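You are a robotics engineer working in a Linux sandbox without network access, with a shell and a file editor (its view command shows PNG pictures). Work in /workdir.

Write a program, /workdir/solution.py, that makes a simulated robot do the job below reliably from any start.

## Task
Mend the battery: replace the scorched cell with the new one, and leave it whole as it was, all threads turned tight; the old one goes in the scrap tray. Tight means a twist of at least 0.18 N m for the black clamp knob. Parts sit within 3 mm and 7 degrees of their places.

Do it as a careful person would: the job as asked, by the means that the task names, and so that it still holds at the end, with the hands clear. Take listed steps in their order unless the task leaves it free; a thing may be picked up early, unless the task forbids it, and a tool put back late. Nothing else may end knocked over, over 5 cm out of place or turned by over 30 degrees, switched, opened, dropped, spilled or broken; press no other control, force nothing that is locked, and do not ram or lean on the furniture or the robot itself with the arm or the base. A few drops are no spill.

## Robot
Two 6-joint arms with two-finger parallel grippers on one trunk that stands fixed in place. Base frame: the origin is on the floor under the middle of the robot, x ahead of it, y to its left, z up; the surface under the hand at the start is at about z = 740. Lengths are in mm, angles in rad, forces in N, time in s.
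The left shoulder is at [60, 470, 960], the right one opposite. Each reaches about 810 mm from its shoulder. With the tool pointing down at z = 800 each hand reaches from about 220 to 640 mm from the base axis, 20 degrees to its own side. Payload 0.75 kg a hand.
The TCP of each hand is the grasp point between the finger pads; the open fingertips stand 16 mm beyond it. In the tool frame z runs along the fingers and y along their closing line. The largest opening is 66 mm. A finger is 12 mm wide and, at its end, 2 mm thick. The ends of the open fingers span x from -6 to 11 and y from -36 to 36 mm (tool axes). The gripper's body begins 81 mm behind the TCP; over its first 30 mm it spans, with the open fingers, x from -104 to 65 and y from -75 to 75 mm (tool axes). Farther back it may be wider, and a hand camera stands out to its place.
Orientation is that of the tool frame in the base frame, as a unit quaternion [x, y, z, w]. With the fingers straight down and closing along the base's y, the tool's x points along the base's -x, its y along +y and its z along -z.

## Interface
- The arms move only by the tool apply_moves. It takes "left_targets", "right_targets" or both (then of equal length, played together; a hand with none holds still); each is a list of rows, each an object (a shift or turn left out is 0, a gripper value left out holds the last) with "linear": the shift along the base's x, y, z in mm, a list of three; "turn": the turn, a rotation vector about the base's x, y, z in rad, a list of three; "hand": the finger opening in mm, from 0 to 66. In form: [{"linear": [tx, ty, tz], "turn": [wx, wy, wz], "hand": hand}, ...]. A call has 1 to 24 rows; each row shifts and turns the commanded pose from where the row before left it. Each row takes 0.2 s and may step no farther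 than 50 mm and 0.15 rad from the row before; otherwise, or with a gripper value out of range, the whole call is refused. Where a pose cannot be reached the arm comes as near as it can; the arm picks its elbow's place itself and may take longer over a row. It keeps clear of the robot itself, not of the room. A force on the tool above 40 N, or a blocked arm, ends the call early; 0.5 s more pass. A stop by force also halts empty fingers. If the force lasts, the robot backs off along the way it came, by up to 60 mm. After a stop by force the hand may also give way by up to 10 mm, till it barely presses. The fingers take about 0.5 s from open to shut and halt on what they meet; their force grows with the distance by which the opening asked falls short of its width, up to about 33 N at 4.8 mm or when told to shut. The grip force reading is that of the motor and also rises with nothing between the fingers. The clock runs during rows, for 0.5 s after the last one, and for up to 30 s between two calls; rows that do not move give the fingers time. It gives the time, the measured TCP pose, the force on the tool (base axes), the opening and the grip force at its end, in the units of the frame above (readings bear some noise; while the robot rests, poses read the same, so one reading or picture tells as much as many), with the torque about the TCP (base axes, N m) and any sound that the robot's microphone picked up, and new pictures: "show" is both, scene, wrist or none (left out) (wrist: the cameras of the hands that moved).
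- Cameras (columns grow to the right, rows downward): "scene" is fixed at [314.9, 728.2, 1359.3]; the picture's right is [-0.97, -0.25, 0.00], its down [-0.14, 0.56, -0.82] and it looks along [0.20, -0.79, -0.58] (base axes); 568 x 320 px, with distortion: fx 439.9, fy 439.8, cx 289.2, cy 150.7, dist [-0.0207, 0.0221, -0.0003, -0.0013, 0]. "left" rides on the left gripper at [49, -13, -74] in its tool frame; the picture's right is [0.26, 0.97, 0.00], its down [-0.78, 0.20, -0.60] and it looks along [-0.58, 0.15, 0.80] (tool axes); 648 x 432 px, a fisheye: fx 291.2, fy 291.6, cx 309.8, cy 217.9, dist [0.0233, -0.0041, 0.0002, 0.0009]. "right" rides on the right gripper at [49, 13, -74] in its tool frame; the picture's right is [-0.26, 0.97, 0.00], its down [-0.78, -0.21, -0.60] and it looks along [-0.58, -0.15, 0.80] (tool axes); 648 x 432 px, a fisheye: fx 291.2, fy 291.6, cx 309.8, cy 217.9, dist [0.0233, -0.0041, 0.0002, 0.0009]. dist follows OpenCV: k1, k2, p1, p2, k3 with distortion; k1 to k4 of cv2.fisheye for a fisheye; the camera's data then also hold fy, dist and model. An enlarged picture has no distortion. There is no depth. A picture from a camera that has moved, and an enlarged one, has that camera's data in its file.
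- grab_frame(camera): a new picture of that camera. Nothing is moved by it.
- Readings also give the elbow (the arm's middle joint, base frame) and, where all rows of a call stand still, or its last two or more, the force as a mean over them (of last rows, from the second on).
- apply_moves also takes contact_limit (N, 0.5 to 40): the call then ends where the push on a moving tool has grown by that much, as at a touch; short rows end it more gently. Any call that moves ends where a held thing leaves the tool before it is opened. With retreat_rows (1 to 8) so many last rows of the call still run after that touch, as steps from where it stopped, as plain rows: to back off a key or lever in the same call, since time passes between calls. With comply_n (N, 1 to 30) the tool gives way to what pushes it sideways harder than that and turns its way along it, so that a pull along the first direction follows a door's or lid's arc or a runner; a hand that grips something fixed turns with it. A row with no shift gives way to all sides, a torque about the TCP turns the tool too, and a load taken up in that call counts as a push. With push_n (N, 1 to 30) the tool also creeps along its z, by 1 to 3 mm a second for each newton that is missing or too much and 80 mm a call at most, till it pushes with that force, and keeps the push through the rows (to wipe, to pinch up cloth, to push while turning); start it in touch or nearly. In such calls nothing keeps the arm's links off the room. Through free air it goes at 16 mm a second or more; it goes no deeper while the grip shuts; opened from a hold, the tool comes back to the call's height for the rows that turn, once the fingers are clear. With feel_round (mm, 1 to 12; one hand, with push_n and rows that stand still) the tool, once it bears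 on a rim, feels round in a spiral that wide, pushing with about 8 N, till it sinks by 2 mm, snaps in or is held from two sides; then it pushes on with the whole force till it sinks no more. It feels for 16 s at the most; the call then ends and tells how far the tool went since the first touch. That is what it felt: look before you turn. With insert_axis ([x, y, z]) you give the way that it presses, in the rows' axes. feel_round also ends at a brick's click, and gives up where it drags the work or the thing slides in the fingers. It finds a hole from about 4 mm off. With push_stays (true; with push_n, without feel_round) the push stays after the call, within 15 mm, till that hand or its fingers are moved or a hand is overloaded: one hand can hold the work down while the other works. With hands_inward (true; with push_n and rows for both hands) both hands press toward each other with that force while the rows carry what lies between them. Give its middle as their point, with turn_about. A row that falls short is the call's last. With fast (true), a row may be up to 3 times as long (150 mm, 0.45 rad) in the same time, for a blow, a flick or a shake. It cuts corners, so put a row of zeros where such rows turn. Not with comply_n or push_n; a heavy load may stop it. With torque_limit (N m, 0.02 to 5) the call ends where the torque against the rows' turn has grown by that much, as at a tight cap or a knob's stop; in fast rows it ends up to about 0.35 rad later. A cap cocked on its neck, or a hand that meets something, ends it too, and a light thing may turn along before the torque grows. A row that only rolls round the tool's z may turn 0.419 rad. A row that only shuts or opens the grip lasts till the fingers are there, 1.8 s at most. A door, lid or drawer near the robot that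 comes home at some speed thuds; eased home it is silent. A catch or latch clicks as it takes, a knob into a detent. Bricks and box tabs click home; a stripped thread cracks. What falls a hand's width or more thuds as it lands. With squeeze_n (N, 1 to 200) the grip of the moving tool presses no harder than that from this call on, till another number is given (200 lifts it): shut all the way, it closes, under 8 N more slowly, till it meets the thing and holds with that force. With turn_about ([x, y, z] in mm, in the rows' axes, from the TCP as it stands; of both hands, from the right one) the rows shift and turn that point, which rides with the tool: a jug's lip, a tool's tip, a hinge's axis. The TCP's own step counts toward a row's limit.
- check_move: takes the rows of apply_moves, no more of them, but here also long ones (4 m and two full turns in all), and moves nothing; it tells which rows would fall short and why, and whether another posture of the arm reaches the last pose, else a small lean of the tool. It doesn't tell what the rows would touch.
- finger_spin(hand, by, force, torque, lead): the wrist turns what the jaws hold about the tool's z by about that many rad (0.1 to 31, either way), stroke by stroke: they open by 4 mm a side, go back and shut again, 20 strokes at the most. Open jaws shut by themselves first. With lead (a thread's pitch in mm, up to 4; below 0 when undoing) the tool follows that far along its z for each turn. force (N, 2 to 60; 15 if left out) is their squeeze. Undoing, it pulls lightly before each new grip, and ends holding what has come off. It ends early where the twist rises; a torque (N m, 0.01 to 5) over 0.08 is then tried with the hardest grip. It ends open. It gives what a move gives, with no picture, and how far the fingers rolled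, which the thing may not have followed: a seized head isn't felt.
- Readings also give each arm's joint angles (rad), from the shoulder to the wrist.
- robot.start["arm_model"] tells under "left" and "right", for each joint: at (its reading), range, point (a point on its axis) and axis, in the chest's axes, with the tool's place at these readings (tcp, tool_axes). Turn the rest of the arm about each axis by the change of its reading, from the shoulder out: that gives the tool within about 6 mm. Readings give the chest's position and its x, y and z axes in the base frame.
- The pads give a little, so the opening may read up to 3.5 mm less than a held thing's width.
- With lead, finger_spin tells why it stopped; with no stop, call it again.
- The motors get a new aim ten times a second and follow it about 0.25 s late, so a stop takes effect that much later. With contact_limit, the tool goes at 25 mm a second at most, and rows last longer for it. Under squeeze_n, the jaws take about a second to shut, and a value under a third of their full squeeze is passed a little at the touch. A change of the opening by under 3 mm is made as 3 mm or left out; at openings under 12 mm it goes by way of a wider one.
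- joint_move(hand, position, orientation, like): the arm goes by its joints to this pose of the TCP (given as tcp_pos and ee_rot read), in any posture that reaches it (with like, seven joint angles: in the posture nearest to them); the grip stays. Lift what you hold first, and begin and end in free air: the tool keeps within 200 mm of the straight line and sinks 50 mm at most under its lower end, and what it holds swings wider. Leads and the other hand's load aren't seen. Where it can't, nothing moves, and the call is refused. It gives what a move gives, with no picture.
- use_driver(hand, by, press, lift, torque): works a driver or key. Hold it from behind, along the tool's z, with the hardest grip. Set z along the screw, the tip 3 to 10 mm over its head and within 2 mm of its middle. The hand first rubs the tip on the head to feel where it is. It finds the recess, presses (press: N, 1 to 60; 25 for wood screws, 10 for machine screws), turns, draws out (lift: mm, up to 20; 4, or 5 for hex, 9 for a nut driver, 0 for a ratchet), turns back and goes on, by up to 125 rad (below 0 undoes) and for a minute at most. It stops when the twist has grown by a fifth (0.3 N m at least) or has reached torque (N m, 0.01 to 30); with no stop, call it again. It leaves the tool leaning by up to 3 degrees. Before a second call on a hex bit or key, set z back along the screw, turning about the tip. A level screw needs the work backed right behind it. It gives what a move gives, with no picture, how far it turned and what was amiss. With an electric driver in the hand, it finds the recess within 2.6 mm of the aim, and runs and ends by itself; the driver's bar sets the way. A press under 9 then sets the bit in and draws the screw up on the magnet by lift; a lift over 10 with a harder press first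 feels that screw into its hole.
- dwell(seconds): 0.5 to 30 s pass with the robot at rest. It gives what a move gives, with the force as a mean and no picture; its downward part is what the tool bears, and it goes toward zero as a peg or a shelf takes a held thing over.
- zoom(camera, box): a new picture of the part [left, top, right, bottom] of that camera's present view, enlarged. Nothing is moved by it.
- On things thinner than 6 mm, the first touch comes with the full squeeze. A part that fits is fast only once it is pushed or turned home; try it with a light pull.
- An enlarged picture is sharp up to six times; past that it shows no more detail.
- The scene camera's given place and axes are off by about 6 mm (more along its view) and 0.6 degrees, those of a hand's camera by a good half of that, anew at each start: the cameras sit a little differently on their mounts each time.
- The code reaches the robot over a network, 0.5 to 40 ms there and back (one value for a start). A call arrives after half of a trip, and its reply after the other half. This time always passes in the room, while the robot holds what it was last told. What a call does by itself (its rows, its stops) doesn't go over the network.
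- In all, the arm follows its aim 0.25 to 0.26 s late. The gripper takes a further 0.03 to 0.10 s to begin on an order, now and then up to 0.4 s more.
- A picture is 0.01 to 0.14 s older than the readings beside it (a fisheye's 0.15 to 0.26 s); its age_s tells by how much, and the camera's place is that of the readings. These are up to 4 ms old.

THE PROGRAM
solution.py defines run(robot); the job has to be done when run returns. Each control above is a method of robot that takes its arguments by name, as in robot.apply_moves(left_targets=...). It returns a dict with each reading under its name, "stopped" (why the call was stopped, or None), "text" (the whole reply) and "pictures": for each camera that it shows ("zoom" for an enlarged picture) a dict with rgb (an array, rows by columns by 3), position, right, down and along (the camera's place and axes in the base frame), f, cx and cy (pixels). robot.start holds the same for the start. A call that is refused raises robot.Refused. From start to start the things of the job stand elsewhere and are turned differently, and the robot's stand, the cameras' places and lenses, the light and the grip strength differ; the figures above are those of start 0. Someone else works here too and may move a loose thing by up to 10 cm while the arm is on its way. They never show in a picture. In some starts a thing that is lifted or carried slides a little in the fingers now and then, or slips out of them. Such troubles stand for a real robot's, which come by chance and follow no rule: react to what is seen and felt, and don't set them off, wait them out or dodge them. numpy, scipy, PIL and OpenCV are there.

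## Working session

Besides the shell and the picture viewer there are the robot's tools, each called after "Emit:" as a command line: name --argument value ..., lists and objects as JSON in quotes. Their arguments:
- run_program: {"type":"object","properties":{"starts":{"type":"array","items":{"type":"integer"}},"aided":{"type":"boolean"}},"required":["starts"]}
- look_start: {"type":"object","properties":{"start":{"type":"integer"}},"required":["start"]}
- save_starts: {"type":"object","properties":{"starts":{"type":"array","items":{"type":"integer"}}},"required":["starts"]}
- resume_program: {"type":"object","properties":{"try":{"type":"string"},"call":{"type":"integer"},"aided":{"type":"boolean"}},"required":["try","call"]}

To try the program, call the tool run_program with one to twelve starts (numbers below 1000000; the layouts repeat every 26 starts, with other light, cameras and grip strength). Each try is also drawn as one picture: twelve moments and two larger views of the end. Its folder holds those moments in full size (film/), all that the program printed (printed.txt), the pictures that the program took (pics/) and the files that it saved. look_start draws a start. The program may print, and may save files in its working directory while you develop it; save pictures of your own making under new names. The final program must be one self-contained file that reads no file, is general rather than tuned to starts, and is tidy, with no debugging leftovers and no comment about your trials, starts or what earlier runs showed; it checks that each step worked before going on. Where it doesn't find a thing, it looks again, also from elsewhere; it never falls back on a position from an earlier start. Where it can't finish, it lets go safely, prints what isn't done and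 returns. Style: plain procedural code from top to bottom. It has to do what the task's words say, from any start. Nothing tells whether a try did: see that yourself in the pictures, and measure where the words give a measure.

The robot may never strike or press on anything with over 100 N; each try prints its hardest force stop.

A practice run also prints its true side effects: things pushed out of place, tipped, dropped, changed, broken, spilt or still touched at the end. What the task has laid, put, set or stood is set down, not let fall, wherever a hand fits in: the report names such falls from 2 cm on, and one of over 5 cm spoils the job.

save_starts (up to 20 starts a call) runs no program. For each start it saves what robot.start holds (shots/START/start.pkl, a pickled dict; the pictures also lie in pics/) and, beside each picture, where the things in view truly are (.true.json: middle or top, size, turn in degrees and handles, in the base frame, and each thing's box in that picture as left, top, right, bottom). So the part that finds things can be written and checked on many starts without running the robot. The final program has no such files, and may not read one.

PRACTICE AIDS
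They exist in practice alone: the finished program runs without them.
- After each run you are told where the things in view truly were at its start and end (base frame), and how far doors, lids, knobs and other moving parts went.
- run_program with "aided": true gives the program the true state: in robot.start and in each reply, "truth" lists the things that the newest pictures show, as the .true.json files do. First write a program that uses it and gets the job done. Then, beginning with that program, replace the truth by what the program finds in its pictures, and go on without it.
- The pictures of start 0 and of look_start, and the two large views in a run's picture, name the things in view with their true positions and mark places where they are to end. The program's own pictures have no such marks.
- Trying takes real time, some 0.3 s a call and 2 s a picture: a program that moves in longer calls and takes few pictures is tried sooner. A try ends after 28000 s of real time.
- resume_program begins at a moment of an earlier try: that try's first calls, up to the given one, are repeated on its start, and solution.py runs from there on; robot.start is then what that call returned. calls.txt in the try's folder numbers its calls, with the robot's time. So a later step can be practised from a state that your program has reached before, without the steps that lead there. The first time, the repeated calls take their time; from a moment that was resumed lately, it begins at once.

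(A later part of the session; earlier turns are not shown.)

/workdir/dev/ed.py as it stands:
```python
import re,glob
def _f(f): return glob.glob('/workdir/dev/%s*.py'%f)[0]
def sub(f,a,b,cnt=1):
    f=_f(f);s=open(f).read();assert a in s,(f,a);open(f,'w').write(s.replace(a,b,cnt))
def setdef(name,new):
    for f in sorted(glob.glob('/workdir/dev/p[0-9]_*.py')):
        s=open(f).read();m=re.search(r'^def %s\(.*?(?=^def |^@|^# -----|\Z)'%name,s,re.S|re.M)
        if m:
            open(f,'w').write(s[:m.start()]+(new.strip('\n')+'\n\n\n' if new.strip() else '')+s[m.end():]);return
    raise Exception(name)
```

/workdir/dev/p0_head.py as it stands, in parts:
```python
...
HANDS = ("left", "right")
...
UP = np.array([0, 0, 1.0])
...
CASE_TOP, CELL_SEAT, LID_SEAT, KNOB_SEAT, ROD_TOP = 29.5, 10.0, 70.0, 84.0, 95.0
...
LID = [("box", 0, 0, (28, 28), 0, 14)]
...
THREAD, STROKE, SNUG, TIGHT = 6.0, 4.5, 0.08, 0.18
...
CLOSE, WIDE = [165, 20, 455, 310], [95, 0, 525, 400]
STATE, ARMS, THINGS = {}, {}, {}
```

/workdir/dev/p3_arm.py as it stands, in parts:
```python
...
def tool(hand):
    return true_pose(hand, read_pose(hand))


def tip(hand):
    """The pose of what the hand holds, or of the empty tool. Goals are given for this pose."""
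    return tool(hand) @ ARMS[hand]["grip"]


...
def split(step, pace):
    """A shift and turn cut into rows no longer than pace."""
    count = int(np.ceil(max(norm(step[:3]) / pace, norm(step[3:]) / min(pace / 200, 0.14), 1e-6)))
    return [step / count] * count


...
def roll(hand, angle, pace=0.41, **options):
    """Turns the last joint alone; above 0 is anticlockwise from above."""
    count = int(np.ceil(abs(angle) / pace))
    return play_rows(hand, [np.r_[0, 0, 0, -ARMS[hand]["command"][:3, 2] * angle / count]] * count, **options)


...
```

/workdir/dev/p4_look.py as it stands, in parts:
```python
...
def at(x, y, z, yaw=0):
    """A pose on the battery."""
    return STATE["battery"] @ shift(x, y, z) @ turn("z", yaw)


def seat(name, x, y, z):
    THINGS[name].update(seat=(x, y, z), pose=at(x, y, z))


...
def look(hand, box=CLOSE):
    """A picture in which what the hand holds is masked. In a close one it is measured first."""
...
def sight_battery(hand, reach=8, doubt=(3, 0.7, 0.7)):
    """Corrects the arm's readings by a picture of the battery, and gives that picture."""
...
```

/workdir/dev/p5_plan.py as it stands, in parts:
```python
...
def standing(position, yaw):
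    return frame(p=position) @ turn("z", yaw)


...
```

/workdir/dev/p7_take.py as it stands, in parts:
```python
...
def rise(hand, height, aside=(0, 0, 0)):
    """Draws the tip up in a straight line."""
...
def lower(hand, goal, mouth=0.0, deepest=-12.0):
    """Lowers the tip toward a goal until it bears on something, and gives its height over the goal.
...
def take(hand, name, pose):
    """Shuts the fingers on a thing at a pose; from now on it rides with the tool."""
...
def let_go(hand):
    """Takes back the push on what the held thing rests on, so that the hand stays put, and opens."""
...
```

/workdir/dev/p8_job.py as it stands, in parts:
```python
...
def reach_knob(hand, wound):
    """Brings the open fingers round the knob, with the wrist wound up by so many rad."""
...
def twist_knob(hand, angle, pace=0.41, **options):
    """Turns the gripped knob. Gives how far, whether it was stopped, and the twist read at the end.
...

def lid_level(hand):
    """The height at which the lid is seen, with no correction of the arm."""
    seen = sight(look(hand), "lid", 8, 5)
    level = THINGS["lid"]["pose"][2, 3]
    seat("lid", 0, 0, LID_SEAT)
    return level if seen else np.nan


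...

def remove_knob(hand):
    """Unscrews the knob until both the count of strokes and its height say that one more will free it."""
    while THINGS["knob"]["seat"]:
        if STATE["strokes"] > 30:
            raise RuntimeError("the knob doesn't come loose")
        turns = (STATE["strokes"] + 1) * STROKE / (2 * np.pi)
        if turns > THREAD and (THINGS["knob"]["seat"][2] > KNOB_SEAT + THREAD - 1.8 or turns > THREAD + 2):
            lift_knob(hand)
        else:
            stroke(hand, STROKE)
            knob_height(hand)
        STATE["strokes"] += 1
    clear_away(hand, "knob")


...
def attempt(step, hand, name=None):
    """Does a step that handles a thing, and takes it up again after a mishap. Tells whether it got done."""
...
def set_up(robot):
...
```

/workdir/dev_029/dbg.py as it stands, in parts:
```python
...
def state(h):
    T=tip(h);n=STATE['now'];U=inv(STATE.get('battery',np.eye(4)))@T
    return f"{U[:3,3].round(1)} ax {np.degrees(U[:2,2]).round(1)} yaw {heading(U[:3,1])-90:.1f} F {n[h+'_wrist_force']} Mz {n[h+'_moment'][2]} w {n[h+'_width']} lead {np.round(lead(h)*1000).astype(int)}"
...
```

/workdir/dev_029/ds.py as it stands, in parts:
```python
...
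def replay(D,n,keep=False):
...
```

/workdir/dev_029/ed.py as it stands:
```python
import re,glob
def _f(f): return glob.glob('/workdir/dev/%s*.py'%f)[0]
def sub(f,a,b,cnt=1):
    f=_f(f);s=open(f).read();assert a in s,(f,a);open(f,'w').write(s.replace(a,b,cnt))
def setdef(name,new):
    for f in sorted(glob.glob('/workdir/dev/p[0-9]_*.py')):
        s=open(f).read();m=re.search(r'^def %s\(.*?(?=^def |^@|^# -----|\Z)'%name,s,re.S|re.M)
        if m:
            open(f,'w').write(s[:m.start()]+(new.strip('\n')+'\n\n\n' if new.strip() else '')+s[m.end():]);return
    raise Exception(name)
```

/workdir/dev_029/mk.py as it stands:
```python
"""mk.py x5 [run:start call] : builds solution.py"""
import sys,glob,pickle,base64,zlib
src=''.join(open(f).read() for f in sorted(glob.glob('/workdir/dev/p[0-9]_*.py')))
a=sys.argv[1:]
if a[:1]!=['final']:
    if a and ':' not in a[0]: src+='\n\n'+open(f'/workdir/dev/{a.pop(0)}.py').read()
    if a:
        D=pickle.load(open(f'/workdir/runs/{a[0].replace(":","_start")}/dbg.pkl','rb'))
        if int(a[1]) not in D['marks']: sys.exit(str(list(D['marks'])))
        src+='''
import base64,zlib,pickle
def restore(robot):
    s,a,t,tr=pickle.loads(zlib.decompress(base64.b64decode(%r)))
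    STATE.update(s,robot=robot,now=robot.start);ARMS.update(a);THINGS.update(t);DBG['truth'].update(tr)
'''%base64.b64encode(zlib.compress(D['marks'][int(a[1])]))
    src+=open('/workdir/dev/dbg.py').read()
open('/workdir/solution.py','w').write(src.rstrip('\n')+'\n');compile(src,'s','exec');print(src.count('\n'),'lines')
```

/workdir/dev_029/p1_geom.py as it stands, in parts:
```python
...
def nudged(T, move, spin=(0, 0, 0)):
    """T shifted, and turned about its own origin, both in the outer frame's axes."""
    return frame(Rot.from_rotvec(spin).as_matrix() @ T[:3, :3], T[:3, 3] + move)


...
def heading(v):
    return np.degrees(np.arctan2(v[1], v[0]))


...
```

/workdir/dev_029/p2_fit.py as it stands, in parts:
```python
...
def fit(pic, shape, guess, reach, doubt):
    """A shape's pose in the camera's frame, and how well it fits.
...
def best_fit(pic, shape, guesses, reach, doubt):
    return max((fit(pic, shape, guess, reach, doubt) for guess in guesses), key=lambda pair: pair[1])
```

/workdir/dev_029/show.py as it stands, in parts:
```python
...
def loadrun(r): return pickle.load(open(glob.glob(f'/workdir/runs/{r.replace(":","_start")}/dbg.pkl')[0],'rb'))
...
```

```bash
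cd /workdir && cat dev/ds.py; grep -c lid_level runs/03[0-6]_*/printed.txt | tr '\n' ' '; cat dev/p3_arm.py
```

```text
import re,glob,sys
sys.path.insert(0,'/workdir/dev')
from show import *
exec(''.join(open(f).read() for f in sorted(glob.glob('/workdir/dev/p[0-9]_*.py'))))
TRUE={'knob':'black clamp knob','lid':'blue contact lid','old cell':'scorched cell','new cell':'new cell'}
def cases(run='022'):
    for st in sorted(int(f.split('start')[1]) for f in glob.glob(f'/workdir/runs/{run}_start*')):
        D=loadrun(f'{run}:{st}')
        for m in re.finditer(r'!! view (\w+) (\d+)',open(f'/workdir/runs/{run}_start{st}/printed.txt').read()):
            yield st,D,m[1].replace('_',' '),int(m[2])
def replay(D,n,keep=False):
    s=D['snaps'][n];h=s['hand'];p=picture(D,n)
    if not keep:
        ARMS[h]=pickle.loads(pickle.dumps(s['arm']));THINGS.clear();THINGS.update(pickle.loads(pickle.dumps(s['things'])))
        STATE.update(D['state']);STATE.update(now=s['now'],battery=s['battery'])
        ARMS[h].setdefault('base',np.eye(4));ARMS[h].setdefault('lens',(291.2,[309.8,217.9],np.array([648,432])))
        for k,t in THINGS.items(): t['shape']=PARTS[k][0]
    class R:
        def zoom(self,**k): return dict(pictures=dict(zoom=p))
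    STATE['robot']=R();time.sleep=lambda t:0
    return h,s
if __name__=='__main__':
    ims={}
    for st,D,name,n in cases():
        ims.setdefault((name,st),[]).append(overlay(picture(D,n),None,None,None,f'{st}:{n}'))
    L=[v[min(1,len(v)-1)] for k,v in sorted(ims.items())];print(len(L),L[0].shape)
    mont(L,7,260)
runs/030_start60/printed.txt:2 runs/030_start61/printed.txt:2 runs/030_start62/printed.txt:2 runs/030_start63/printed.txt:2 runs/030_start64/printed.txt:2 runs/030_start65/printed.txt:2 runs/030_start66/printed.txt:2 runs/030_start67/printed.txt:2 runs/030_start68/printed.txt:2 runs/030_start69/printed.txt:2 runs/030_start70/printed.txt:2 runs/030_start71/printed.txt:2 runs/031_start72/printed.txt:2 runs/031_start73/printed.txt:2 runs/031_start74/printed.txt:2 runs/031_start75/printed.txt:2 runs/031_start76/printed.txt:2 runs/031_start77/printed.txt:2 runs/031_start78/printed.txt:2 runs/031_start79/printed.txt:4 runs/031_start80/printed.txt:2 runs/031_start81/printed.txt:2 runs/031_start82/printed.txt:2 runs/031_start83/printed.txt:2 runs/032_start79/printed.txt:0 runs/033_start79/printed.txt:0 runs/034_start74/printed.txt:2 runs/034_start79/printed.txt:2 runs/034_start81/printed.txt:2 runs/034_start82/printed.txt:2 runs/034_start83/printed.txt:2 runs/034_start84/printed.txt:2 runs/034_start85/printed.txt:0 runs/034_start86/printed.txt:2 runs/035_start85/printed.txt:2 runs/035_start86/printed.txt:2 runs/035_start87/printed.txt:2 runs/035_start88/printed.txt:2 runs/036_start85/printed.txt:2 runs/036_start86/printed.txt:2 runs/036_start87/printed.txt:2 runs/036_start88/printed.txt:2 # ---------------------------------------------------------------- moving the arms

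def act(control, **arguments):
    reply = getattr(STATE["robot"], control)(**arguments)
    if "left_tcp_pos" in reply:
        STATE["now"] = reply
    return reply


def other_hand(hand):
    return HANDS[hand == "left"]


def side_of(hand):
    return 1 if hand == "left" else -1


def opening(hand):
    return STATE["now"][hand + "_width"]


def joints(hand):
    return np.array(STATE["now"][hand + "_joint angles"])


def read_pose(hand):
    now = STATE["now"]
    return frame(Rot.from_quat(now[hand + "_ee_rot"]).as_matrix(), now[hand + "_tcp_pos"])


def outward(hand, T):
    return heading(T[:3, 3] - ARMS[hand]["shoulder"])


def posture(hand, T):
    """The axes of the arm's six joints, and a point on each, when its tool is at a pose."""
    shoulder, (upper, fore, last) = ARMS[hand]["shoulder"], ARMS[hand]["links"]
    wrist = T[:3, 3] - last * T[:3, 2]
    far, yaw = norm(wrist - shoulder), heading(wrist - shoulder)
    slope = np.arcsin((wrist - shoulder)[2] / far)
    slope -= np.arccos(np.clip((fore ** 2 + far ** 2 - upper ** 2) / (2 * fore * far), -1, 1))
    forearm, side = ahead(yaw) * np.cos(slope) + UP * np.sin(slope), ahead(yaw + 90)
    axes = [UP, side, side, forearm, unit(np.cross(forearm, T[:3, 2])), T[:3, 2]]
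    return np.array(axes), np.array([shoulder, shoulder, wrist - fore * forearm, wrist, wrist, wrist])


def bent(hand, T, angles):
    """Where the tool gets from a pose when the joints turn by these angles."""
    axes, pivots = posture(hand, T)
    for R, pivot in zip(Rot.from_rotvec(axes * angles[:, None]).as_matrix()[::-1], pivots[::-1]):
        T = frame(R, pivot - R @ pivot) @ T
    return T


def true_pose(hand, reading):
    arm = ARMS[hand]
    return nudged(arm["base"] @ bent(hand, reading, arm["offsets"]), *arm["error"])


def reading_for(hand, true):
    arm = ARMS[hand]
    return bent(hand, inv(arm["base"]) @ nudged(true, *-arm["error"]), -arm["offsets"])


def correct(hand, true):
    """Notes the small error that the joints' offsets leave at this place."""
    arm = ARMS[hand]
    arm["error"] = np.array(between(arm["base"] @ bent(hand, read_pose(hand), arm["offsets"]), true))


def tool(hand):
    return true_pose(hand, read_pose(hand))


def tip(hand):
    """The pose of what the hand holds, or of the empty tool. Goals are given for this pose."""
    return tool(hand) @ ARMS[hand]["grip"]


def pointing(yaw, tilt=0):
    """The tool pointing down and, by tilt, toward yaw; its fingers close level."""
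    return turn("z", yaw) @ turn("y", 180 - tilt)


def camera_pose(pic):
    return frame(Rot.from_matrix(np.c_[pic["right"], pic["down"], pic["along"]]).as_matrix(), pic["position"])


def set_up_arm(hand):
    start = STATE["robot"].start
    model, pic = start["arm_model"][hand], start["pictures"][hand]
    points = np.array([*model["point"][1::2], model["tcp"]]) + start["chest position"]
    ARMS[hand] = {"shoulder": points[0], "links": norm(np.diff(points, axis=0), axis=1),
                  "lens": (pic["f"], [pic["cx"], pic["cy"]], np.array(np.shape(pic["rgb"])[1::-1])),
                  "mount": inv(read_pose(hand)) @ camera_pose(pic), "calibrated": 0.0,
                  "sightings": [], "base": np.eye(4), "offsets": np.zeros(6), "error": np.zeros((2, 3)),
                  "command": read_pose(hand), "sure": False, "slack": np.zeros(6),
                  "holds": None, "grip": np.eye(4), "parked": True}


def jacobian(hand, point=None):
    axes, pivots = posture(hand, read_pose(hand))
    return np.c_[np.cross(axes, (read_pose(hand)[:3, 3] if point is None else point) - pivots), axes].T


def lead(hand):
    """How far each joint's command is ahead of the joint."""
    return np.linalg.solve(jacobian(hand), np.concatenate(between(read_pose(hand), ARMS[hand]["command"])))


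def force(hand):
    return np.array(STATE["now"][hand + "_wrist_force"])


def follow_slack(hand, rows, gained):
    """Keeps track of where each joint stands in its dead band, from the last rows and the lead that they gained.

    The friction in the force reading tells the same for the shoulder and the elbow.
    """
    arm, asked = ARMS[hand], np.linalg.solve(jacobian(hand), rows.sum(0))
    slack = np.clip(arm["slack"] + gained, -BAND, BAND)
    slack += np.clip((asked - gained) * np.sign(asked) / 0.004, 0, 1) * (np.sign(asked) * BAND - slack)
    wrist = carry(read_pose(hand), (0, 0, -arm["links"][2]))
    felt = (force(hand) @ jacobian(hand, wrist)[:3])[1:3] * -13e-6 + [0.0047, 0.0022]
    slack[1:3] += (0.57 if rows[:, 3:].any() else 0.19) * (felt - slack[1:3])
    slack[0] = lead(hand)[0]
    arm["slack"] = np.clip(slack, -BAND, BAND)


def check_grip(hand):
    """If the fingers have lost what they held, notes that it is somewhere below them."""
    name = ARMS[hand]["holds"]
    if name and opening(hand) < THINGS[name]["width"] - 6:
        THINGS[name]["pose"] = shift(*tip(hand)[:2, 3], TABLE)
        ARMS[hand].update(holds=None, grip=np.eye(4))
        raise RuntimeError(f"the {name} has slipped out of the fingers")


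def fall_short(hand):
    """After rows that were out of reach, the commanded pose is in doubt. To be far off it is an error."""
    move, spin = between(read_pose(hand), ARMS[hand]["command"])
    ARMS[hand]["sure"] = False
    if norm(move) > 32 or norm(spin) > 0.25:
        ARMS[hand]["command"] = read_pose(hand)
        raise RuntimeError(f"the {hand} arm can't get there")


def play_rows(hand, steps, width=None, **options):
    """Runs rows of shift and turn and keeps track of the commanded pose. A stop that wasn't asked for is an error."""
    arm, steps = ARMS[hand], np.array(steps, float)
    steps[:, :3] = np.diff(steps[:, :3].cumsum(0).round(1), axis=0, prepend=0)
    for first in range(0, len(steps), 24):
        part, before = steps[first:first + 24], lead(hand)
        rows = [{"linear": step[:3].round(1).tolist(), "turn": step[3:].tolist()} for step in part]
        if width is not None:
            rows[0]["hand"] = float(width)
        reply = act("apply_moves", **{hand + "_targets": rows}, **options)
        stopped = reply["stopped"]
        if stopped:
            arm.update(command=read_pose(hand), sure=False, slack=np.zeros(6))
            check_grip(hand)
            if "torque_limit" in options:
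                return stopped
            raise RuntimeError(f"the {hand} arm was stopped: {stopped}")
        for step in part:
            arm["command"] = nudged(arm["command"], step[:3], step[3:])
        if "out of reach" in reply["text"]:
            fall_short(hand)
        follow_slack(hand, part[-6:], lead(hand) - before)
        check_grip(hand)
    return None


def command_anew(hand, T):
    """Where the commanded pose is in doubt, sets it outright, so that it is known exactly again."""
    arm = ARMS[hand]
    if not arm["sure"]:
        arm["command"] = read_pose(hand)
        act("joint_move", hand=hand, position=T[:3, 3].tolist(), like=joints(hand).tolist(),
            orientation=Rot.from_matrix(T[:3, :3]).as_quat().tolist())
        arm.update(command=T, sure=True)


def split(step, pace):
    """A shift and turn cut into rows no longer than pace."""
    count = int(np.ceil(max(norm(step[:3]) / pace, norm(step[3:]) / min(pace / 200, 0.14), 1e-6)))
    return [step / count] * count


def best_shift(hand, move, loose):
    """The commanded shift that moves the tip as asked, through the joints' dead bands. Height counts less."""
    J, to_joints = jacobian(hand, tip(hand)[:3, 3])[:3], inv(jacobian(hand))[:, :3]
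    grid = carry(turn("z", outward(hand, tip(hand))), list(product(range(-6, 7), range(-6, 7), range(-16, 17, 2))))
    best = move
    for spacing in (1.2, 0.4, 0.13, 0.04):
        shifts = best + spacing * grid
        ahead_by = ARMS[hand]["slack"] + shifts @ to_joints.T
        miss = (ahead_by - np.clip(ahead_by, -BAND, BAND)) @ J.T - move
        best = shifts[np.argmin(((miss / [0.15, 0.15, loose]) ** 2).sum(1) + 0.25 * norm(shifts - move, axis=1))]
    return best


def steer(hand, goal, turning=False, loose=0.7, pace=3):
    """One short, straight move. Rows that turn make the wrist tremble, so fine moves only shift."""
    arm, J = ARMS[hand], jacobian(hand)
    if turning:
        want = np.concatenate(between(tool(hand), goal @ inv(arm["grip"])))
        change = np.linalg.solve(J, want)
        take_up = (np.sign(change) * BAND - arm["slack"]) * np.clip(np.abs(change) / 0.004, 0, 1)
        rows = split(J @ take_up, 8) + split(want, pace)
    else:
        rows = split(np.r_[best_shift(hand, between(tip(hand), goal)[0], loose), 0, 0, 0], pace)
    play_rows(hand, rows + [np.zeros(6)])


def is_at(hand, goal, within, loose, degrees):
    move, spin = between(tip(hand), goal)
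    return norm(move[:2]) < within and abs(move[2]) < loose and np.degrees(norm(spin)) < degrees


def go_exactly(hand, goal, within=0.5, loose=1.5, degrees=1.0):
    """Steers until the tip rests at a nearby pose: within so many mm sideways, loose mm in height, and degrees.

    It doesn't push on against what it comes down on.
    """
    goal = within_reach(hand, goal)
    for count in range(16):
        ease = 1 + max(count - 5, 0) / 8
        if is_at(hand, goal, within * ease, loose * ease, degrees * ease * (1.3 if count else 1)):
            return
        move, spin = between(tip(hand), goal)
        if force(hand)[2] > 9 and move[2] < 0:
            if norm(move) < 4:
                return
            raise RuntimeError(f"the {hand} hand meets something")
        far = norm(move[:2]) > 6 or move[2] > 6
        steer(hand, goal, far or np.degrees(norm(spin)) > degrees * ease * (1.3 if count else 0.8), loose / 2,
              np.clip(norm(move) / 4, 3, 10))
    raise RuntimeError(f"the {hand} hand doesn't come to rest where it should")


def stretch(hand, T):
    """By how many mm a tool pose is beyond the arm's reach."""
    arm, T = ARMS[hand], reading_for(hand, T)
    return norm(T[:3, 3] - arm["links"][2] * T[:3, 2] + 10 * UP - arm["shoulder"]) - arm["links"][:2].sum() + 7


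def within_reach(hand, goal):
    """A goal for the tip, leaned about the tip as far as the arm needs to reach it."""
    axis = ahead(outward(hand, goal) - 90)
    for _ in range(12):
        beyond = stretch(hand, goal @ inv(ARMS[hand]["grip"]))
        if beyond < 0.01:
            break
        goal = nudged(goal, 0, axis * min(beyond, 30) / 250)
    return goal


def blend(hand, A, B, share):
    """A tool pose between two others. It turns the way round that the wrist allows, and leans less while it does."""
    outs = np.array([outward(hand, A), outward(hand, B)])
    rolls = wrap(np.array([heading(A[:3, 1]), heading(B[:3, 1])]) - 90 - outs)
    first, last = [turn("z", -yaw) @ frame(T[:3, :3]) for yaw, T in zip(outs + rolls, (A, B))]
    T = nudged(first, 0, share * between(first, last)[1])
    less = np.degrees(np.arcsin(T[0, 2])) * min(np.ptp(rolls) / 90, 1) * np.sin(np.pi * share)
    T = turn("z", np.dot([1 - share, share], outs + rolls)) @ turn("y", less) @ T
    return frame(T[:3, :3], A[:3, 3] + share * (B[:3, 3] - A[:3, 3]))


def path_through(hand, poses, pace):
    path = [poses[0]]
    for A, B in zip(poses, poses[1:]):
        count = len(split(2.1 * np.concatenate(between(A, blend(hand, A, B, 0.5))), pace))
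        path += [blend(hand, A, B, (k + 1) / count) for k in range(count)]
    return path


def command_for(hand, T):
    """The commanded pose that brings the tool to a true pose, leaned into reach. The arm's sag is allowed for."""
    arm = ARMS[hand]
    T = reading_for(hand, within_reach(hand, T @ arm["grip"]) @ inv(arm["grip"]))
    out, radius = outward(hand, T), norm((T[:3, 3] - arm["shoulder"])[:2])
    return nudged(T, 0.022 * radius * UP + 3 * ahead(out), 0.026 * ahead(out - 90))


def sweep(hand, goals, pace=25, width=None):
    """A plain move through free air, good to a centimetre."""
    arm, other = ARMS[hand], other_hand(hand)
    if not ARMS[other]["parked"]:
        park(other)
    arm["parked"] = False
    path = path_through(hand, [tool(hand)] + [within_reach(hand, T) @ inv(arm["grip"]) for T in goals], pace)
    commands = [command_for(hand, T) for T in path]
    command_anew(hand, commands[0])
    commands[0] = arm["command"]
    steps = [row for A, B in zip(commands, commands[1:]) for row in split(np.concatenate(between(A, B)), 45)]
    play_rows(hand, steps[:-1] + [steps[-1] * share for share in (0.6, 0.3, 0.1)], width)
    command_anew(hand, commands[-1])


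def roll(hand, angle, pace=0.41, **options):
    """Turns the last joint alone; above 0 is anticlockwise from above."""
    count = int(np.ceil(abs(angle) / pace))
    return play_rows(hand, [np.r_[0, 0, 0, -ARMS[hand]["command"][:3, 2] * angle / count]] * count, **options)


def set_fingers(hand, width, **options):
    play_rows(hand, [np.zeros(6)], width, **options)
```

```bash
cd /workdir && cat > dev/t18.py <<'E'
from ds import *
np.set_printoptions(precision=1,suppress=True,linewidth=200)
def gap(h):
    pic=look(h)
    knob=tip(h)
    top=knob[2,3]-at(0,0,KNOB_SEAT+THREAD)[2,3]
    guesses=[at(0,0,LID_SEAT)]+[nudged(at(0,0,LID_SEAT),k*(knob[:3,3]-at(0,0,KNOB_SEAT+THREAD)[:3,3])) for k in (0.5,1)]
    out=[]
    for g in guesses:
        T,s=fit(pic,LID,inv(pic['pose'])@g,6,(3,2,2))
        out.append((round(s,2),round(float((inv(pic['pose']@T)@knob)[2,3]-14),1)))
    return round(top,1),max(out),out
for f in sorted(glob.glob('/workdir/runs/03[56]_start*'))+sorted(glob.glob('/workdir/runs/03[014]_start*')):
    txt=open(f+'/printed.txt').read()
    m=re.findall(r'lid_level \[\] (\d+)\+1',txt)
    if not m: continue
    r=f.split('/')[-1].replace('_start',':');D=loadrun(r)
    ns=[int(m[0])+1,int(m[1])+1]
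    ns+=[n for n in sorted(D['snaps']) if n>ns[1]+1 and D['snaps'][n]['box']==CLOSE][:1] if r.startswith('036') else []
    s=r+' '
    for n in ns:
        h,_=replay(D,n);g=gap(h);s+=f' | {n} rise {g[0]} best {g[1][0]} gap {g[1][1]}'+(f' {[o[1] for o in g[2]]}' if n==ns[1] else '')
    print(s)
E
python3 dev/t18.py
```

```text
035:85  | 110 rise 4.4 best 0.92 gap 11.0 | 112 rise 11.1 best 0.94 gap 17.7 [17.7, 17.6, 8.0]
035:86  | 103 rise 0.8 best 0.98 gap 5.4 | 105 rise 18.7 best 0.96 gap 24.9 [24.9, 21.1, 5.0]
035:87  | 103 rise 3.5 best 0.95 gap 10.5 | 105 rise 12.9 best 0.92 gap 19.5 [19.5, 17.7, 10.0]
035:88  | 81 rise 0.6 best 0.95 gap 6.4 | 83 rise 7.4 best 0.96 gap 13.1 [13.2, 13.2, 13.1]
036:85  | 88 rise 3.4 best 0.89 gap 6.0 | 90 rise 14.9 best 0.89 gap 6.0 [16.8, 6.0, 6.0]
036:86  | 76 rise 1.0 best 0.92 gap 6.6 | 78 rise 8.7 best 0.94 gap 7.2 [7.5, 7.2, 6.7] | 83 rise 16.1 best 0.93 gap 7.2
036:87  | 88 rise 0.0 best 0.93 gap 6.4 | 90 rise 14.8 best 0.9 gap 5.9 [23.0, 5.9, 5.8]
036:88  | 82 rise 0.5 best 0.96 gap 5.5 | 84 rise 7.1 best 0.97 gap 5.6 [10.2, 5.6, 5.5] | 116 rise -69.2 best 0.18 gap 3.9
030:60  | 114 rise 2.0 best 0.96 gap 8.2 | 116 rise 10.6 best 0.96 gap 17.9 [17.9, 15.6, 14.1]
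030:61  | 107 rise 1.4 best 0.96 gap 6.1 | 109 rise 14.3 best 0.95 gap 19.8 [19.8, 19.8, 7.5]
030:62  | 114 rise 0.9 best 0.93 gap 6.4 | 116 rise 10.9 best 0.98 gap 17.1 [17.1, 17.0, 7.0]
030:63  | 94 rise 0.4 best 0.97 gap 6.6 | 96 rise 13.9 best 0.96 gap 20.1 [20.1, 18.6, 6.9]
030:64  | 106 rise 1.0 best 0.96 gap 6.9 | 108 rise 11.9 best 0.98 gap 17.9 [17.7, 17.9, 17.8]
030:65  | 102 rise 1.1 best 0.96 gap 7.0 | 104 rise 11.8 best 0.96 gap 17.8 [17.8, 17.7, 6.9]
030:66  | 114 rise 1.0 best 0.95 gap 7.1 | 116 rise 15.5 best 0.97 gap 21.4 [21.4, 21.3, 6.8]
030:67  | 105 rise -0.2 best 0.97 gap 6.4 | 107 rise 14.2 best 0.97 gap 20.8 [20.8, 20.8, 6.5]
030:68  | 97 rise 1.1 best 0.96 gap 6.8 | 99 rise 12.5 best 0.96 gap 18.3 [18.3, 18.6, 5.8]
030:69  | 111 rise -0.7 best 0.96 gap 6.3 | 113 rise 7.4 best 0.98 gap 14.4 [14.4, 13.3, 13.3]
030:70  | 110 rise 0.0 best 0.96 gap 6.5 | 112 rise 6.5 best 0.97 gap 13.2 [12.9, 13.2, 13.1]
030:71  | 91 rise 0.6 best 0.96 gap 6.9 | 93 rise 9.9 best 0.97 gap 16.4 [16.3, 16.4, 13.6]
031:72  | 100 rise 1.4 best 0.96 gap 8.1 | 102 rise 7.7 best 0.97 gap 14.5 [14.1, 14.5, 14.0]
031:73  | 105 rise 1.0 best 0.95 gap 6.6 | 107 rise 10.5 best 0.96 gap 16.3 [16.3, 16.2, 12.5]
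031:74  | 117 rise 1.0 best 0.97 gap 6.7 | 119 rise 14.1 best 0.96 gap 20.2 [20.2, 20.1, 7.9]
031:75  | 95 rise 0.3 best 0.94 gap 6.3 | 97 rise 13.8 best 0.96 gap 20.5 [20.5, 17.0, 8.2]
031:76  | 111 rise 0.8 best 0.93 gap 6.2 | 113 rise 13.4 best 0.97 gap 20.1 [20.1, 17.5, 6.4]
031:77  | 108 rise 0.6 best 0.96 gap 6.2 | 110 rise 8.3 best 0.95 gap 14.2 [14.2, 14.1, 13.9]
031:78  | 114 rise 2.1 best 0.93 gap 8.1 | 116 rise 7.2 best 0.95 gap 13.5 [13.9, 13.5, 13.3]
031:79  | 121 rise 0.5 best 0.97 gap 6.3 | 123 rise 8.5 best 0.97 gap 14.7 [14.7, 14.7, 9.2]
031:80  | 90 rise 0.4 best 0.96 gap 6.6 | 92 rise 9.6 best 0.96 gap 15.9 [15.7, 15.9, 6.2]
031:81  | 124 rise 1.1 best 0.96 gap 6.7 | 126 rise 13.4 best 0.96 gap 19.7 [19.7, 19.3, 9.5]
031:82  | 167 rise 2.5 best 0.94 gap 8.0 | 169 rise 14.6 best 0.95 gap 21.2 [21.2, 21.2, 8.4]
031:83  | 107 rise 0.7 best 0.96 gap 6.6 | 109 rise 8.9 best 0.97 gap 14.9 [14.9, 14.9, 11.4]
034:74  | 108 rise 4.2 best 0.95 gap 11.1 | 110 rise 19.0 best 0.96 gap 25.7 [25.7, 21.9, 7.4]
034:79  | 110 rise 0.5 best 0.96 gap 6.7 | 112 rise 7.3 best 0.97 gap 13.4 [13.4, 13.4, 13.3]
034:81  | 109 rise 0.4 best 0.96 gap 6.4 | 111 rise 11.1 best 0.96 gap 17.0 [17.0, 17.2, 6.3]
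034:82  | 122 rise -0.6 best 0.96 gap 6.5 | 124 rise 15.3 best 0.99 gap 22.6 [22.6, 22.6, 6.2]
034:83  | 109 rise 0.0 best 0.96 gap 6.3 | 111 rise 11.0 best 0.97 gap 17.2 [17.2, 16.5, 12.3]
034:84  | 105 rise 0.8 best 0.95 gap 7.1 | 107 rise 7.4 best 0.95 gap 13.7 [14.0, 13.7, 13.6]
034:86  | 106 rise 0.9 best 0.96 gap 6.9 | 108 rise 9.2 best 0.97 gap 15.2 [14.9, 15.2, 14.7]
```

```bash
cd /workdir && grep -h '^  stroke \[-4.5\]' runs/03[0145]_*/printed.txt | awk '{print $5}' | sort | uniq -c; ls -d runs/03[0145]_* | wc -l; cd dev && python3 - <<'E'
from ed import *
s=open('p8_job.py').read()
a=s.index('def lid_level');b=s.index('def remove_knob')
s=s[:a]+'''def lid_gap(hand):
    """How far the held knob is seen to be over the lid, which may have stayed or have come along with it."""
    pic = look(hand)
    drawn = (tip(hand) - at(0, 0, KNOB_SEAT + THREAD))[:3, 3]
    guesses = [inv(pic["pose"]) @ nudged(at(0, 0, LID_SEAT), part * drawn) for part in (0, 0.5, 1)]
    T, share = best_fit(pic, LID, guesses, 6, (3, 2, 2))
    return (inv(pic["pose"] @ T) @ tip(hand))[2, 3] - LID[0][5] if share > 0.7 else 0.0


def lift_knob(hand):
    """Gives the knob a last stroke and tries it with a lift too short to take the battery out of its nest.

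    If the battery comes along, it is put back.
    """
    reach_knob(hand, -STROKE / 2)
    take(hand, "knob", standing(THINGS["knob"]["pose"][:3, 3], heading(tool(hand)[:3, 1]) - 90))
    gripped = tool(hand)
    angle, _, _ = twist_knob(hand, STROKE, pace=0.3, torque_limit=SNUG)
    gripped[:3, :3] = tool(hand)[:3, :3]
    for _ in range(16):
        if (tool(hand) - gripped)[2, 3] < 5:
            play_rows(hand, [np.r_[2 * UP, 0, 0, 0]])
    if lid_gap(hand) > THREAD + 3:
        rise(hand, 4)
        sight_battery(hand)
        rise(hand, 15)
    else:
        lower(hand, gripped @ ARMS[hand]["grip"], deepest=-3)
        let_go(hand)
        seat("knob", 0, 0, KNOB_SEAT + THREAD)
        roll(hand, -angle)


'''+s[b:]
open('p8_job.py','w').write(s)
d=open('dbg.py').read().replace('lid_level','lid_gap');open('dbg.py','w').write(d)
E
cd .. && cat > dev/x12.py <<'E'
def run(robot):
    global play_rows
    _pr=play_rows
    def play_rows(hand,steps,width=None,**o):
        r=_pr(hand,steps,width,**o)
        if len(steps)==1 and steps[0][2]==2: print('   creep',state(hand))
        return r
    set_up(robot)
    STATE['strokes']=2
    attempt(find_battery,'left')
    hand = min(HANDS, key=lambda h: norm(at(0, 0, 0)[:3, 3] - ARMS[h]["shoulder"]))
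    attempt(survey,hand)
    attempt(remove_knob,hand,'knob')
    attempt(remove_lid,hand,'lid')
E
python3 dev/mk.py x12
```

```text
     29 (False,
      4 (True,
36
1936 lines
```

Emit:
run_program --starts '[85,86,87,88]' --aided true

```text
start 85: the program ran to its end; ended at 250 s after 169 calls; force stops 0; side effects: none; picture: runs/037_start85/film.png
truly, at the start (base frame, mm): green cell middle [484.0, 41.0, 782.0], turned -90.0 degrees; green cell middle [456.0, 69.0, 782.0], turned -90.0 degrees; new cell middle [349.0, 148.0, 772.0], turned 72.0 degrees; blue contact lid middle [470.0, 55.0, 817.0], turned -90.0 degrees; black clamp knob middle [470.0, 55.0, 832.0], turned -90.0 degrees; scorched cell middle [456.0, 41.0, 782.0], turned -90.0 degrees; scrap top [317.0, -2.0, 744.0], turned 1.0 degrees; scrap tray middle [317.0, -2.0, 754.0], turned 1.0 degrees; brass contact ring middle [520.0, -270.0, 744.0], turned -90.0 degrees; battery case middle [470.0, 55.0, 790.0], turned -90.0 degrees; ball bearing middle [485.0, -335.0, 745.0], turned -90.0 degrees; cell stand middle [490.0, 195.0, 750.0], turned -90.0 degrees; blue spacer middle [595.0, -270.0, 744.0], turned -90.0 degrees; brass contact ring middle [555.0, -335.0, 744.0], turned -90.0 degrees; ball bearing middle [485.0, -405.0, 745.0], turned -90.0 degrees; red spacer middle [625.0, -335.0, 744.0], turned -90.0 degrees
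truly, at the end (base frame, mm): green cell middle [484.0, 69.0, 782.0], turned -90.0 degrees; green cell middle [484.0, 41.0, 782.0], turned -90.0 degrees; green cell middle [456.0, 69.0, 782.0], turned -90.0 degrees; new cell middle [349.0, 148.0, 772.0], turned 72.0 degrees; blue contact lid middle [469.0, 281.0, 747.0], turned -116.0 degrees; black clamp knob middle [391.0, 244.0, 748.0], turned -53.0 degrees; scorched cell middle [456.0, 41.0, 782.0], turned -90.0 degrees; scrap top [317.0, -2.0, 744.0], turned 1.0 degrees; blue blade fuse middle [468.0, 376.0, 758.0], turned -90.0 degrees; cell stand middle [490.0, 195.0, 750.0], turned -90.0 degrees; green terminal plug middle [520.0, 376.0, 757.0], turned -90.0 degrees; red blade fuse middle [468.0, 428.0, 758.0], turned -90.0 degrees; orange terminal plug middle [576.0, 376.0, 757.0], turned -90.0 degrees; slotted pad middle [520.0, 428.0, 747.0], turned -90.0 degrees; black relay middle [576.0, 428.0, 762.0], turned 90.0 degrees; yellow blade fuse middle [468.0, 480.0, 758.0], turned -90.0 degrees

start 86: the program ran to its end; ended at 228 s after 153 calls; force stops 0; side effects: none; picture: runs/037_start86/film.png
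truly, at the start (base frame, mm): green cell middle [534.0, 119.0, 782.0], turned -90.0 degrees; green cell middle [506.0, 119.0, 782.0], turned -90.0 degrees; new cell middle [445.0, 203.0, 772.0], turned 36.0 degrees; blue contact lid middle [520.0, 105.0, 817.0], turned -90.0 degrees; black clamp knob middle [520.0, 105.0, 832.0], turned -90.0 degrees; scorched cell middle [506.0, 91.0, 782.0], turned -90.0 degrees; scrap top [636.0, 90.0, 744.0], turned -78.0 degrees; cell stand middle [540.0, 245.0, 750.0], turned -90.0 degrees; battery case middle [520.0, 105.0, 790.0], turned -90.0 degrees; blue blade fuse middle [518.0, 426.0, 758.0], turned -90.0 degrees; red blade fuse middle [518.0, 478.0, 758.0], turned -90.0 degrees; green terminal plug middle [570.0, 426.0, 757.0], turned -90.0 degrees; green terminal plug middle [570.0, 478.0, 757.0], turned 90.0 degrees; yellow blade fuse middle [518.0, 530.0, 758.0], turned -90.0 degrees; slotted pad middle [570.0, 478.0, 747.0], turned -90.0 degrees; orange terminal plug middle [626.0, 426.0, 757.0], turned -90.0 degrees
truly, at the end (base frame, mm): green cell middle [535.0, 119.0, 782.0], turned -90.0 degrees; green cell middle [534.0, 90.0, 782.0], turned -91.0 degrees; green cell middle [506.0, 119.0, 782.0], turned -90.0 degrees; new cell middle [445.0, 203.0, 772.0], turned 36.0 degrees; blue contact lid middle [447.0, 304.0, 747.0], turned -113.0 degrees; black clamp knob middle [379.0, 53.0, 748.0], turned -79.0 degrees; scorched cell middle [506.0, 90.0, 782.0], turned -90.0 degrees; cell stand middle [540.0, 245.0, 750.0], turned -90.0 degrees; blue blade fuse middle [518.0, 426.0, 758.0], turned -90.0 degrees; green terminal plug middle [570.0, 426.0, 757.0], turned -90.0 degrees; red blade fuse middle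 [518.0, 478.0, 758.0], turned -90.0 degrees; green terminal plug middle [570.0, 478.0, 757.0], turned 90.0 degrees; slotted pad middle [570.0, 478.0, 747.0], turned -90.0 degrees; battery case middle [520.0, 105.0, 790.0], turned -90.0 degrees; orange terminal plug middle [626.0, 426.0, 757.0], turned -90.0 degrees; yellow blade fuse middle [518.0, 530.0, 758.0], turned -90.0 degrees

start 87: the program ran to its end; ended at 259 s after 169 calls; force stops 0; side effects: none; picture: runs/037_start87/film.png
truly, at the start (base frame, mm): green cell middle [534.0, 119.0, 782.0], turned -90.0 degrees; green cell middle [506.0, 119.0, 782.0], turned -90.0 degrees; new cell middle [629.0, 153.0, 772.0], turned 155.0 degrees; blue contact lid middle [520.0, 105.0, 817.0], turned -90.0 degrees; black clamp knob middle [520.0, 105.0, 832.0], turned -90.0 degrees; scorched cell middle [506.0, 91.0, 782.0], turned -90.0 degrees; scrap top [590.0, -62.0, 744.0], turned -70.0 degrees; cell stand middle [540.0, 245.0, 750.0], turned -90.0 degrees; blue blade fuse middle [518.0, 426.0, 758.0], turned -90.0 degrees; green terminal plug middle [570.0, 426.0, 757.0], turned -90.0 degrees; red blade fuse middle [518.0, 478.0, 758.0], turned -90.0 degrees; battery case middle [520.0, 105.0, 790.0], turned -90.0 degrees; green terminal plug middle [570.0, 478.0, 757.0], turned 90.0 degrees; orange terminal plug middle [626.0, 426.0, 757.0], turned -90.0 degrees; slotted pad middle [570.0, 478.0, 747.0], turned -90.0 degrees; yellow blade fuse middle [518.0, 530.0, 758.0], turned -90.0 degrees
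truly, at the end (base frame, mm): green cell middle [534.0, 119.0, 782.0], turned -90.0 degrees; green cell middle [534.0, 91.0, 782.0], turned -90.0 degrees; green cell middle [506.0, 119.0, 782.0], turned -90.0 degrees; new cell middle [629.0, 153.0, 772.0], turned 155.0 degrees; blue contact lid middle [377.0, 56.0, 747.0], turned -142.0 degrees; black clamp knob middle [384.0, 172.0, 748.0], turned -106.0 degrees; scorched cell middle [506.0, 91.0, 782.0], turned -90.0 degrees; scrap top [590.0, -62.0, 744.0], turned -70.0 degrees; battery case middle [520.0, 105.0, 790.0], turned -90.0 degrees; scrap tray middle [590.0, -62.0, 754.0], turned -70.0 degrees; cell stand middle [540.0, 245.0, 750.0], turned -90.0 degrees; brass contact ring middle [570.0, -220.0, 744.0], turned -90.0 degrees; ball bearing middle [535.0, -355.0, 745.0], turned -90.0 degrees; ball bearing middle [535.0, -285.0, 745.0], turned -90.0 degrees; blue spacer middle [645.0, -220.0, 744.0], turned -90.0 degrees; blue blade fuse middle [518.0, 426.0, 758.0], turned -90.0 degrees

start 88: the program ran to its end; ended at 248 s after 160 calls; force stops 0; side effects: none; picture: runs/037_start88/film.png
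truly, at the start (base frame, mm): green cell middle [534.0, 169.0, 782.0], turned -90.0 degrees; green cell middle [506.0, 169.0, 782.0], turned -90.0 degrees; new cell middle [476.0, 319.0, 772.0], turned -42.0 degrees; blue contact lid middle [520.0, 155.0, 817.0], turned -90.0 degrees; black clamp knob middle [520.0, 155.0, 832.0], turned -90.0 degrees; scorched cell middle [506.0, 141.0, 782.0], turned -90.0 degrees; scrap top [479.0, 17.0, 744.0], turned -116.0 degrees; scrap tray middle [479.0, 17.0, 754.0], turned -116.0 degrees; cell stand middle [540.0, 295.0, 750.0], turned -90.0 degrees; battery case middle [520.0, 155.0, 790.0], turned -90.0 degrees; brass contact ring middle [570.0, -170.0, 744.0], turned -90.0 degrees; ball bearing middle [535.0, -235.0, 745.0], turned -90.0 degrees; blue blade fuse middle [518.0, 476.0, 758.0], turned -90.0 degrees; green terminal plug middle [570.0, 476.0, 757.0], turned -90.0 degrees; brass contact ring middle [605.0, -235.0, 744.0], turned -90.0 degrees; blue spacer middle [645.0, -170.0, 744.0], turned -90.0 degrees
truly, at the end (base frame, mm): green cell middle [534.0, 169.0, 782.0], turned -90.0 degrees; green cell middle [534.0, 141.0, 782.0], turned -91.0 degrees; green cell middle [506.0, 169.0, 782.0], turned -91.0 degrees; new cell middle [476.0, 319.0, 772.0], turned -42.0 degrees; blue contact lid middle [387.0, 120.0, 747.0], turned -138.0 degrees; black clamp knob middle [390.0, 229.0, 748.0], turned -127.0 degrees; scorched cell middle [506.0, 141.0, 782.0], turned -91.0 degrees; scrap top [479.0, 17.0, 744.0], turned -116.0 degrees; battery case middle [520.0, 155.0, 790.0], turned -90.0 degrees; scrap tray middle [479.0, 17.0, 754.0], turned -116.0 degrees; cell stand middle [540.0, 295.0, 750.0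], turned -90.0 degrees; brass contact ring middle [570.0, -170.0, 744.0], turned -90.0 degrees; ball bearing middle [535.0, -305.0, 745.0], turned -90.0 degrees; blue blade fuse middle [518.0, 476.0, 758.0], turned -90.0 degrees; ball bearing middle [535.0, -235.0, 745.0], turned -90.0 degrees; blue spacer middle [645.0, -170.0, 744.0], turned -90.0 degrees
```

```bash
cd /workdir && for s in 85 86 87 88; do echo == $s; grep -v '^$' runs/037_start$s/printed.txt | awk '/^>> lift_knob/{f=1} /^>> fetch/{if(f)exit} f' | grep -E 'lift_knob|creep|lid_gap|lower|Mishap|let_go|rise' | sed 's/ ax .* F / F /; s/ Mz.*//' | cut -c1-100 | awk '/creep/{c=c " " $0; n++; last=$0; next} {if(n)print n " x" last; n=0; print}'; done
```

```text
== 85
>> lift_knob ['left'] call 72 t 111.4 real 203
7 x   creep [-0.8  2.8 97.2] F [-7.3, 7.6, -4.9]
  lid_gap [] 84+1 -> 5.19 [-0.8  2.7 97.3] F [-7.3, 7.6, -4.9]
  lower [] 85+5 -> 0.6 [ 0.4 -0.3 89. ] F [7.4, -8.8, 4.1]
  let_go [] 90+3 ->  [  1.3   0.  107.7] F [2.8, -1.2, 0.2]
>> lift_knob ['left'] call 94 t 139.8 real 262
3 x   creep [-0.2  0.3 95.2] F [-7.9, 7.1, -3.9]
  lid_gap [] 106+1 -> 6.58 [-0.2  0.1 94.8] F [-7.9, 7.1, -3.9]
  lower [] 107+2 -> 0.3 [-0.2  0.  89.9] F [8.2, -6.9, 4.6]
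  let_go [] 109+3 ->  [  0.3  -0.1 113.1] F [4.6, -4.7, 1.2]
>> lift_knob ['left'] call 113 t 166.7 real 310
4 x   creep [ 0.   1.2 95.8] F [-5.4, 5.0, -1.5]
  lid_gap [] 122+1 -> 12.28 [-0.2  1.1 95.7] F [-5.4, 5.0, -1.5]
  rise [4] 123+1 ->  [  0.4   0.5 104.3] F [-7.0, 8.3, -0.6]
  rise [15] 125+1 ->  [  4.   -2.6 118.8] F [9.0, -9.9, -0.4]
== 86
>> lift_knob ['left'] call 84 t 129.0 real 223
4 x   creep [ 0.3 -0.1 93.9] F [-8.6, 7.8, -5.3]
  lid_gap [] 90+1 -> 5.0 [ 0.1 -0.  94.1] F [-8.6, 7.8, -5.3]
  lower [] 91+4 -> 0.56 [ 0.7 -1.2 89.2] F [-13.4, 12.1, 4.3]
  let_go [] 95+3 ->  [  1.8  -5.3 110.4] F [-2.3, 3.2, 0.2]
>> lift_knob ['left'] call 99 t 151.2 real 273
3 x   creep [ 0.6 -1.3 97.3] F [-5.3, 3.5, -1.1]
  lid_gap [] 107+1 -> 13.65 [ 0.5 -2.3 97.5] F [-5.3, 3.5, -1.1]
  rise [4] 108+1 ->  [  0.9  -2.8 107.4] F [-9.7, 7.9, -1.3]
  rise [15] 110+1 ->  [  2.1  -4.4 125.7] F [-6.6, 5.7, -2.1]
== 87
>> lift_knob ['left'] call 83 t 132.4 real 221
5 x   creep [ 0.3 -0.3 95.3] F [-9.9, 8.6, -5.5]
  lid_gap [] 90+1 -> 5.4 [ 0.2 -0.5 93.8] F [-9.9, 8.6, -5.5]
  lower [] 91+2 -> 0.52 [-0.3  0.3 87.3] F [10.0, -6.5, 4.6]
  let_go [] 93+3 ->  [ -2.4   0.2 107.5] F [4.9, -3.0, 1.5]
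>> lift_knob ['left'] call 97 t 152.4 real 266
5 x   creep [ 0.1  2.6 95.7] F [-10.4, 8.3, -3.6]
  lid_gap [] 106+1 -> 5.84 [-0.   1.8 93.2] F [-10.4, 8.3, -3.6]
  lower [] 107+4 -> 0.33 [ 1.  -0.7 87.8] F [5.8, -5.2, 7.7]
  let_go [] 111+3 ->  [  2.    2.2 112. ] F [-5.9, 3.7, 0.3]
>> lift_knob ['left'] call 115 t 177.1 real 318
1 x   creep [ 1.  -0.1 96.2] F [-10.7, 8.9, -0.2]
  lid_gap [] 120+1 -> 13.32 [ 0.8 -1.4 94.7] F [-10.7, 8.9, -0.2]
  rise [4] 121+1 ->  [ 2.4 -3.  99.4] F [11.0, -7.5, -1.4]
  rise [15] 123+2 ->  [  2.1  -2.5 113. ] F [-7.2, 4.6, -1.6]
== 88
>> lift_knob ['left'] call 80 t 129.3 real 226
7 x   creep [-1.  -0.1 94.7] F [-1.8, 2.0, -6.1]
  lid_gap [] 89+1 -> 5.85 [-1.2 -0.4 94.7] F [-1.8, 2.0, -6.1]
  lower [] 90+3 -> 0.57 [-0.2 -0.6 89.2] F [6.9, -1.5, 6.8]
  let_go [] 93+3 ->  [ -3.4  -2.6 107.3] F [2.8, -1.9, 0.9]
>> lift_knob ['left'] call 97 t 152.7 real 278
5 x   creep [-0.5  2.6 97.2] F [-3.6, 2.0, -1.8]
  lid_gap [] 112+1 -> 14.16 [-0.5  2.  98. ] F [-3.6, 2.0, -1.8]
  rise [4] 113+2 ->  [ -0.    1.6 103.3] F [4.5, -3.1, -2.0]
  rise [15] 116+1 ->  [  0.9   0.2 118.1] F [-0.5, -0.4, -4.4]
```

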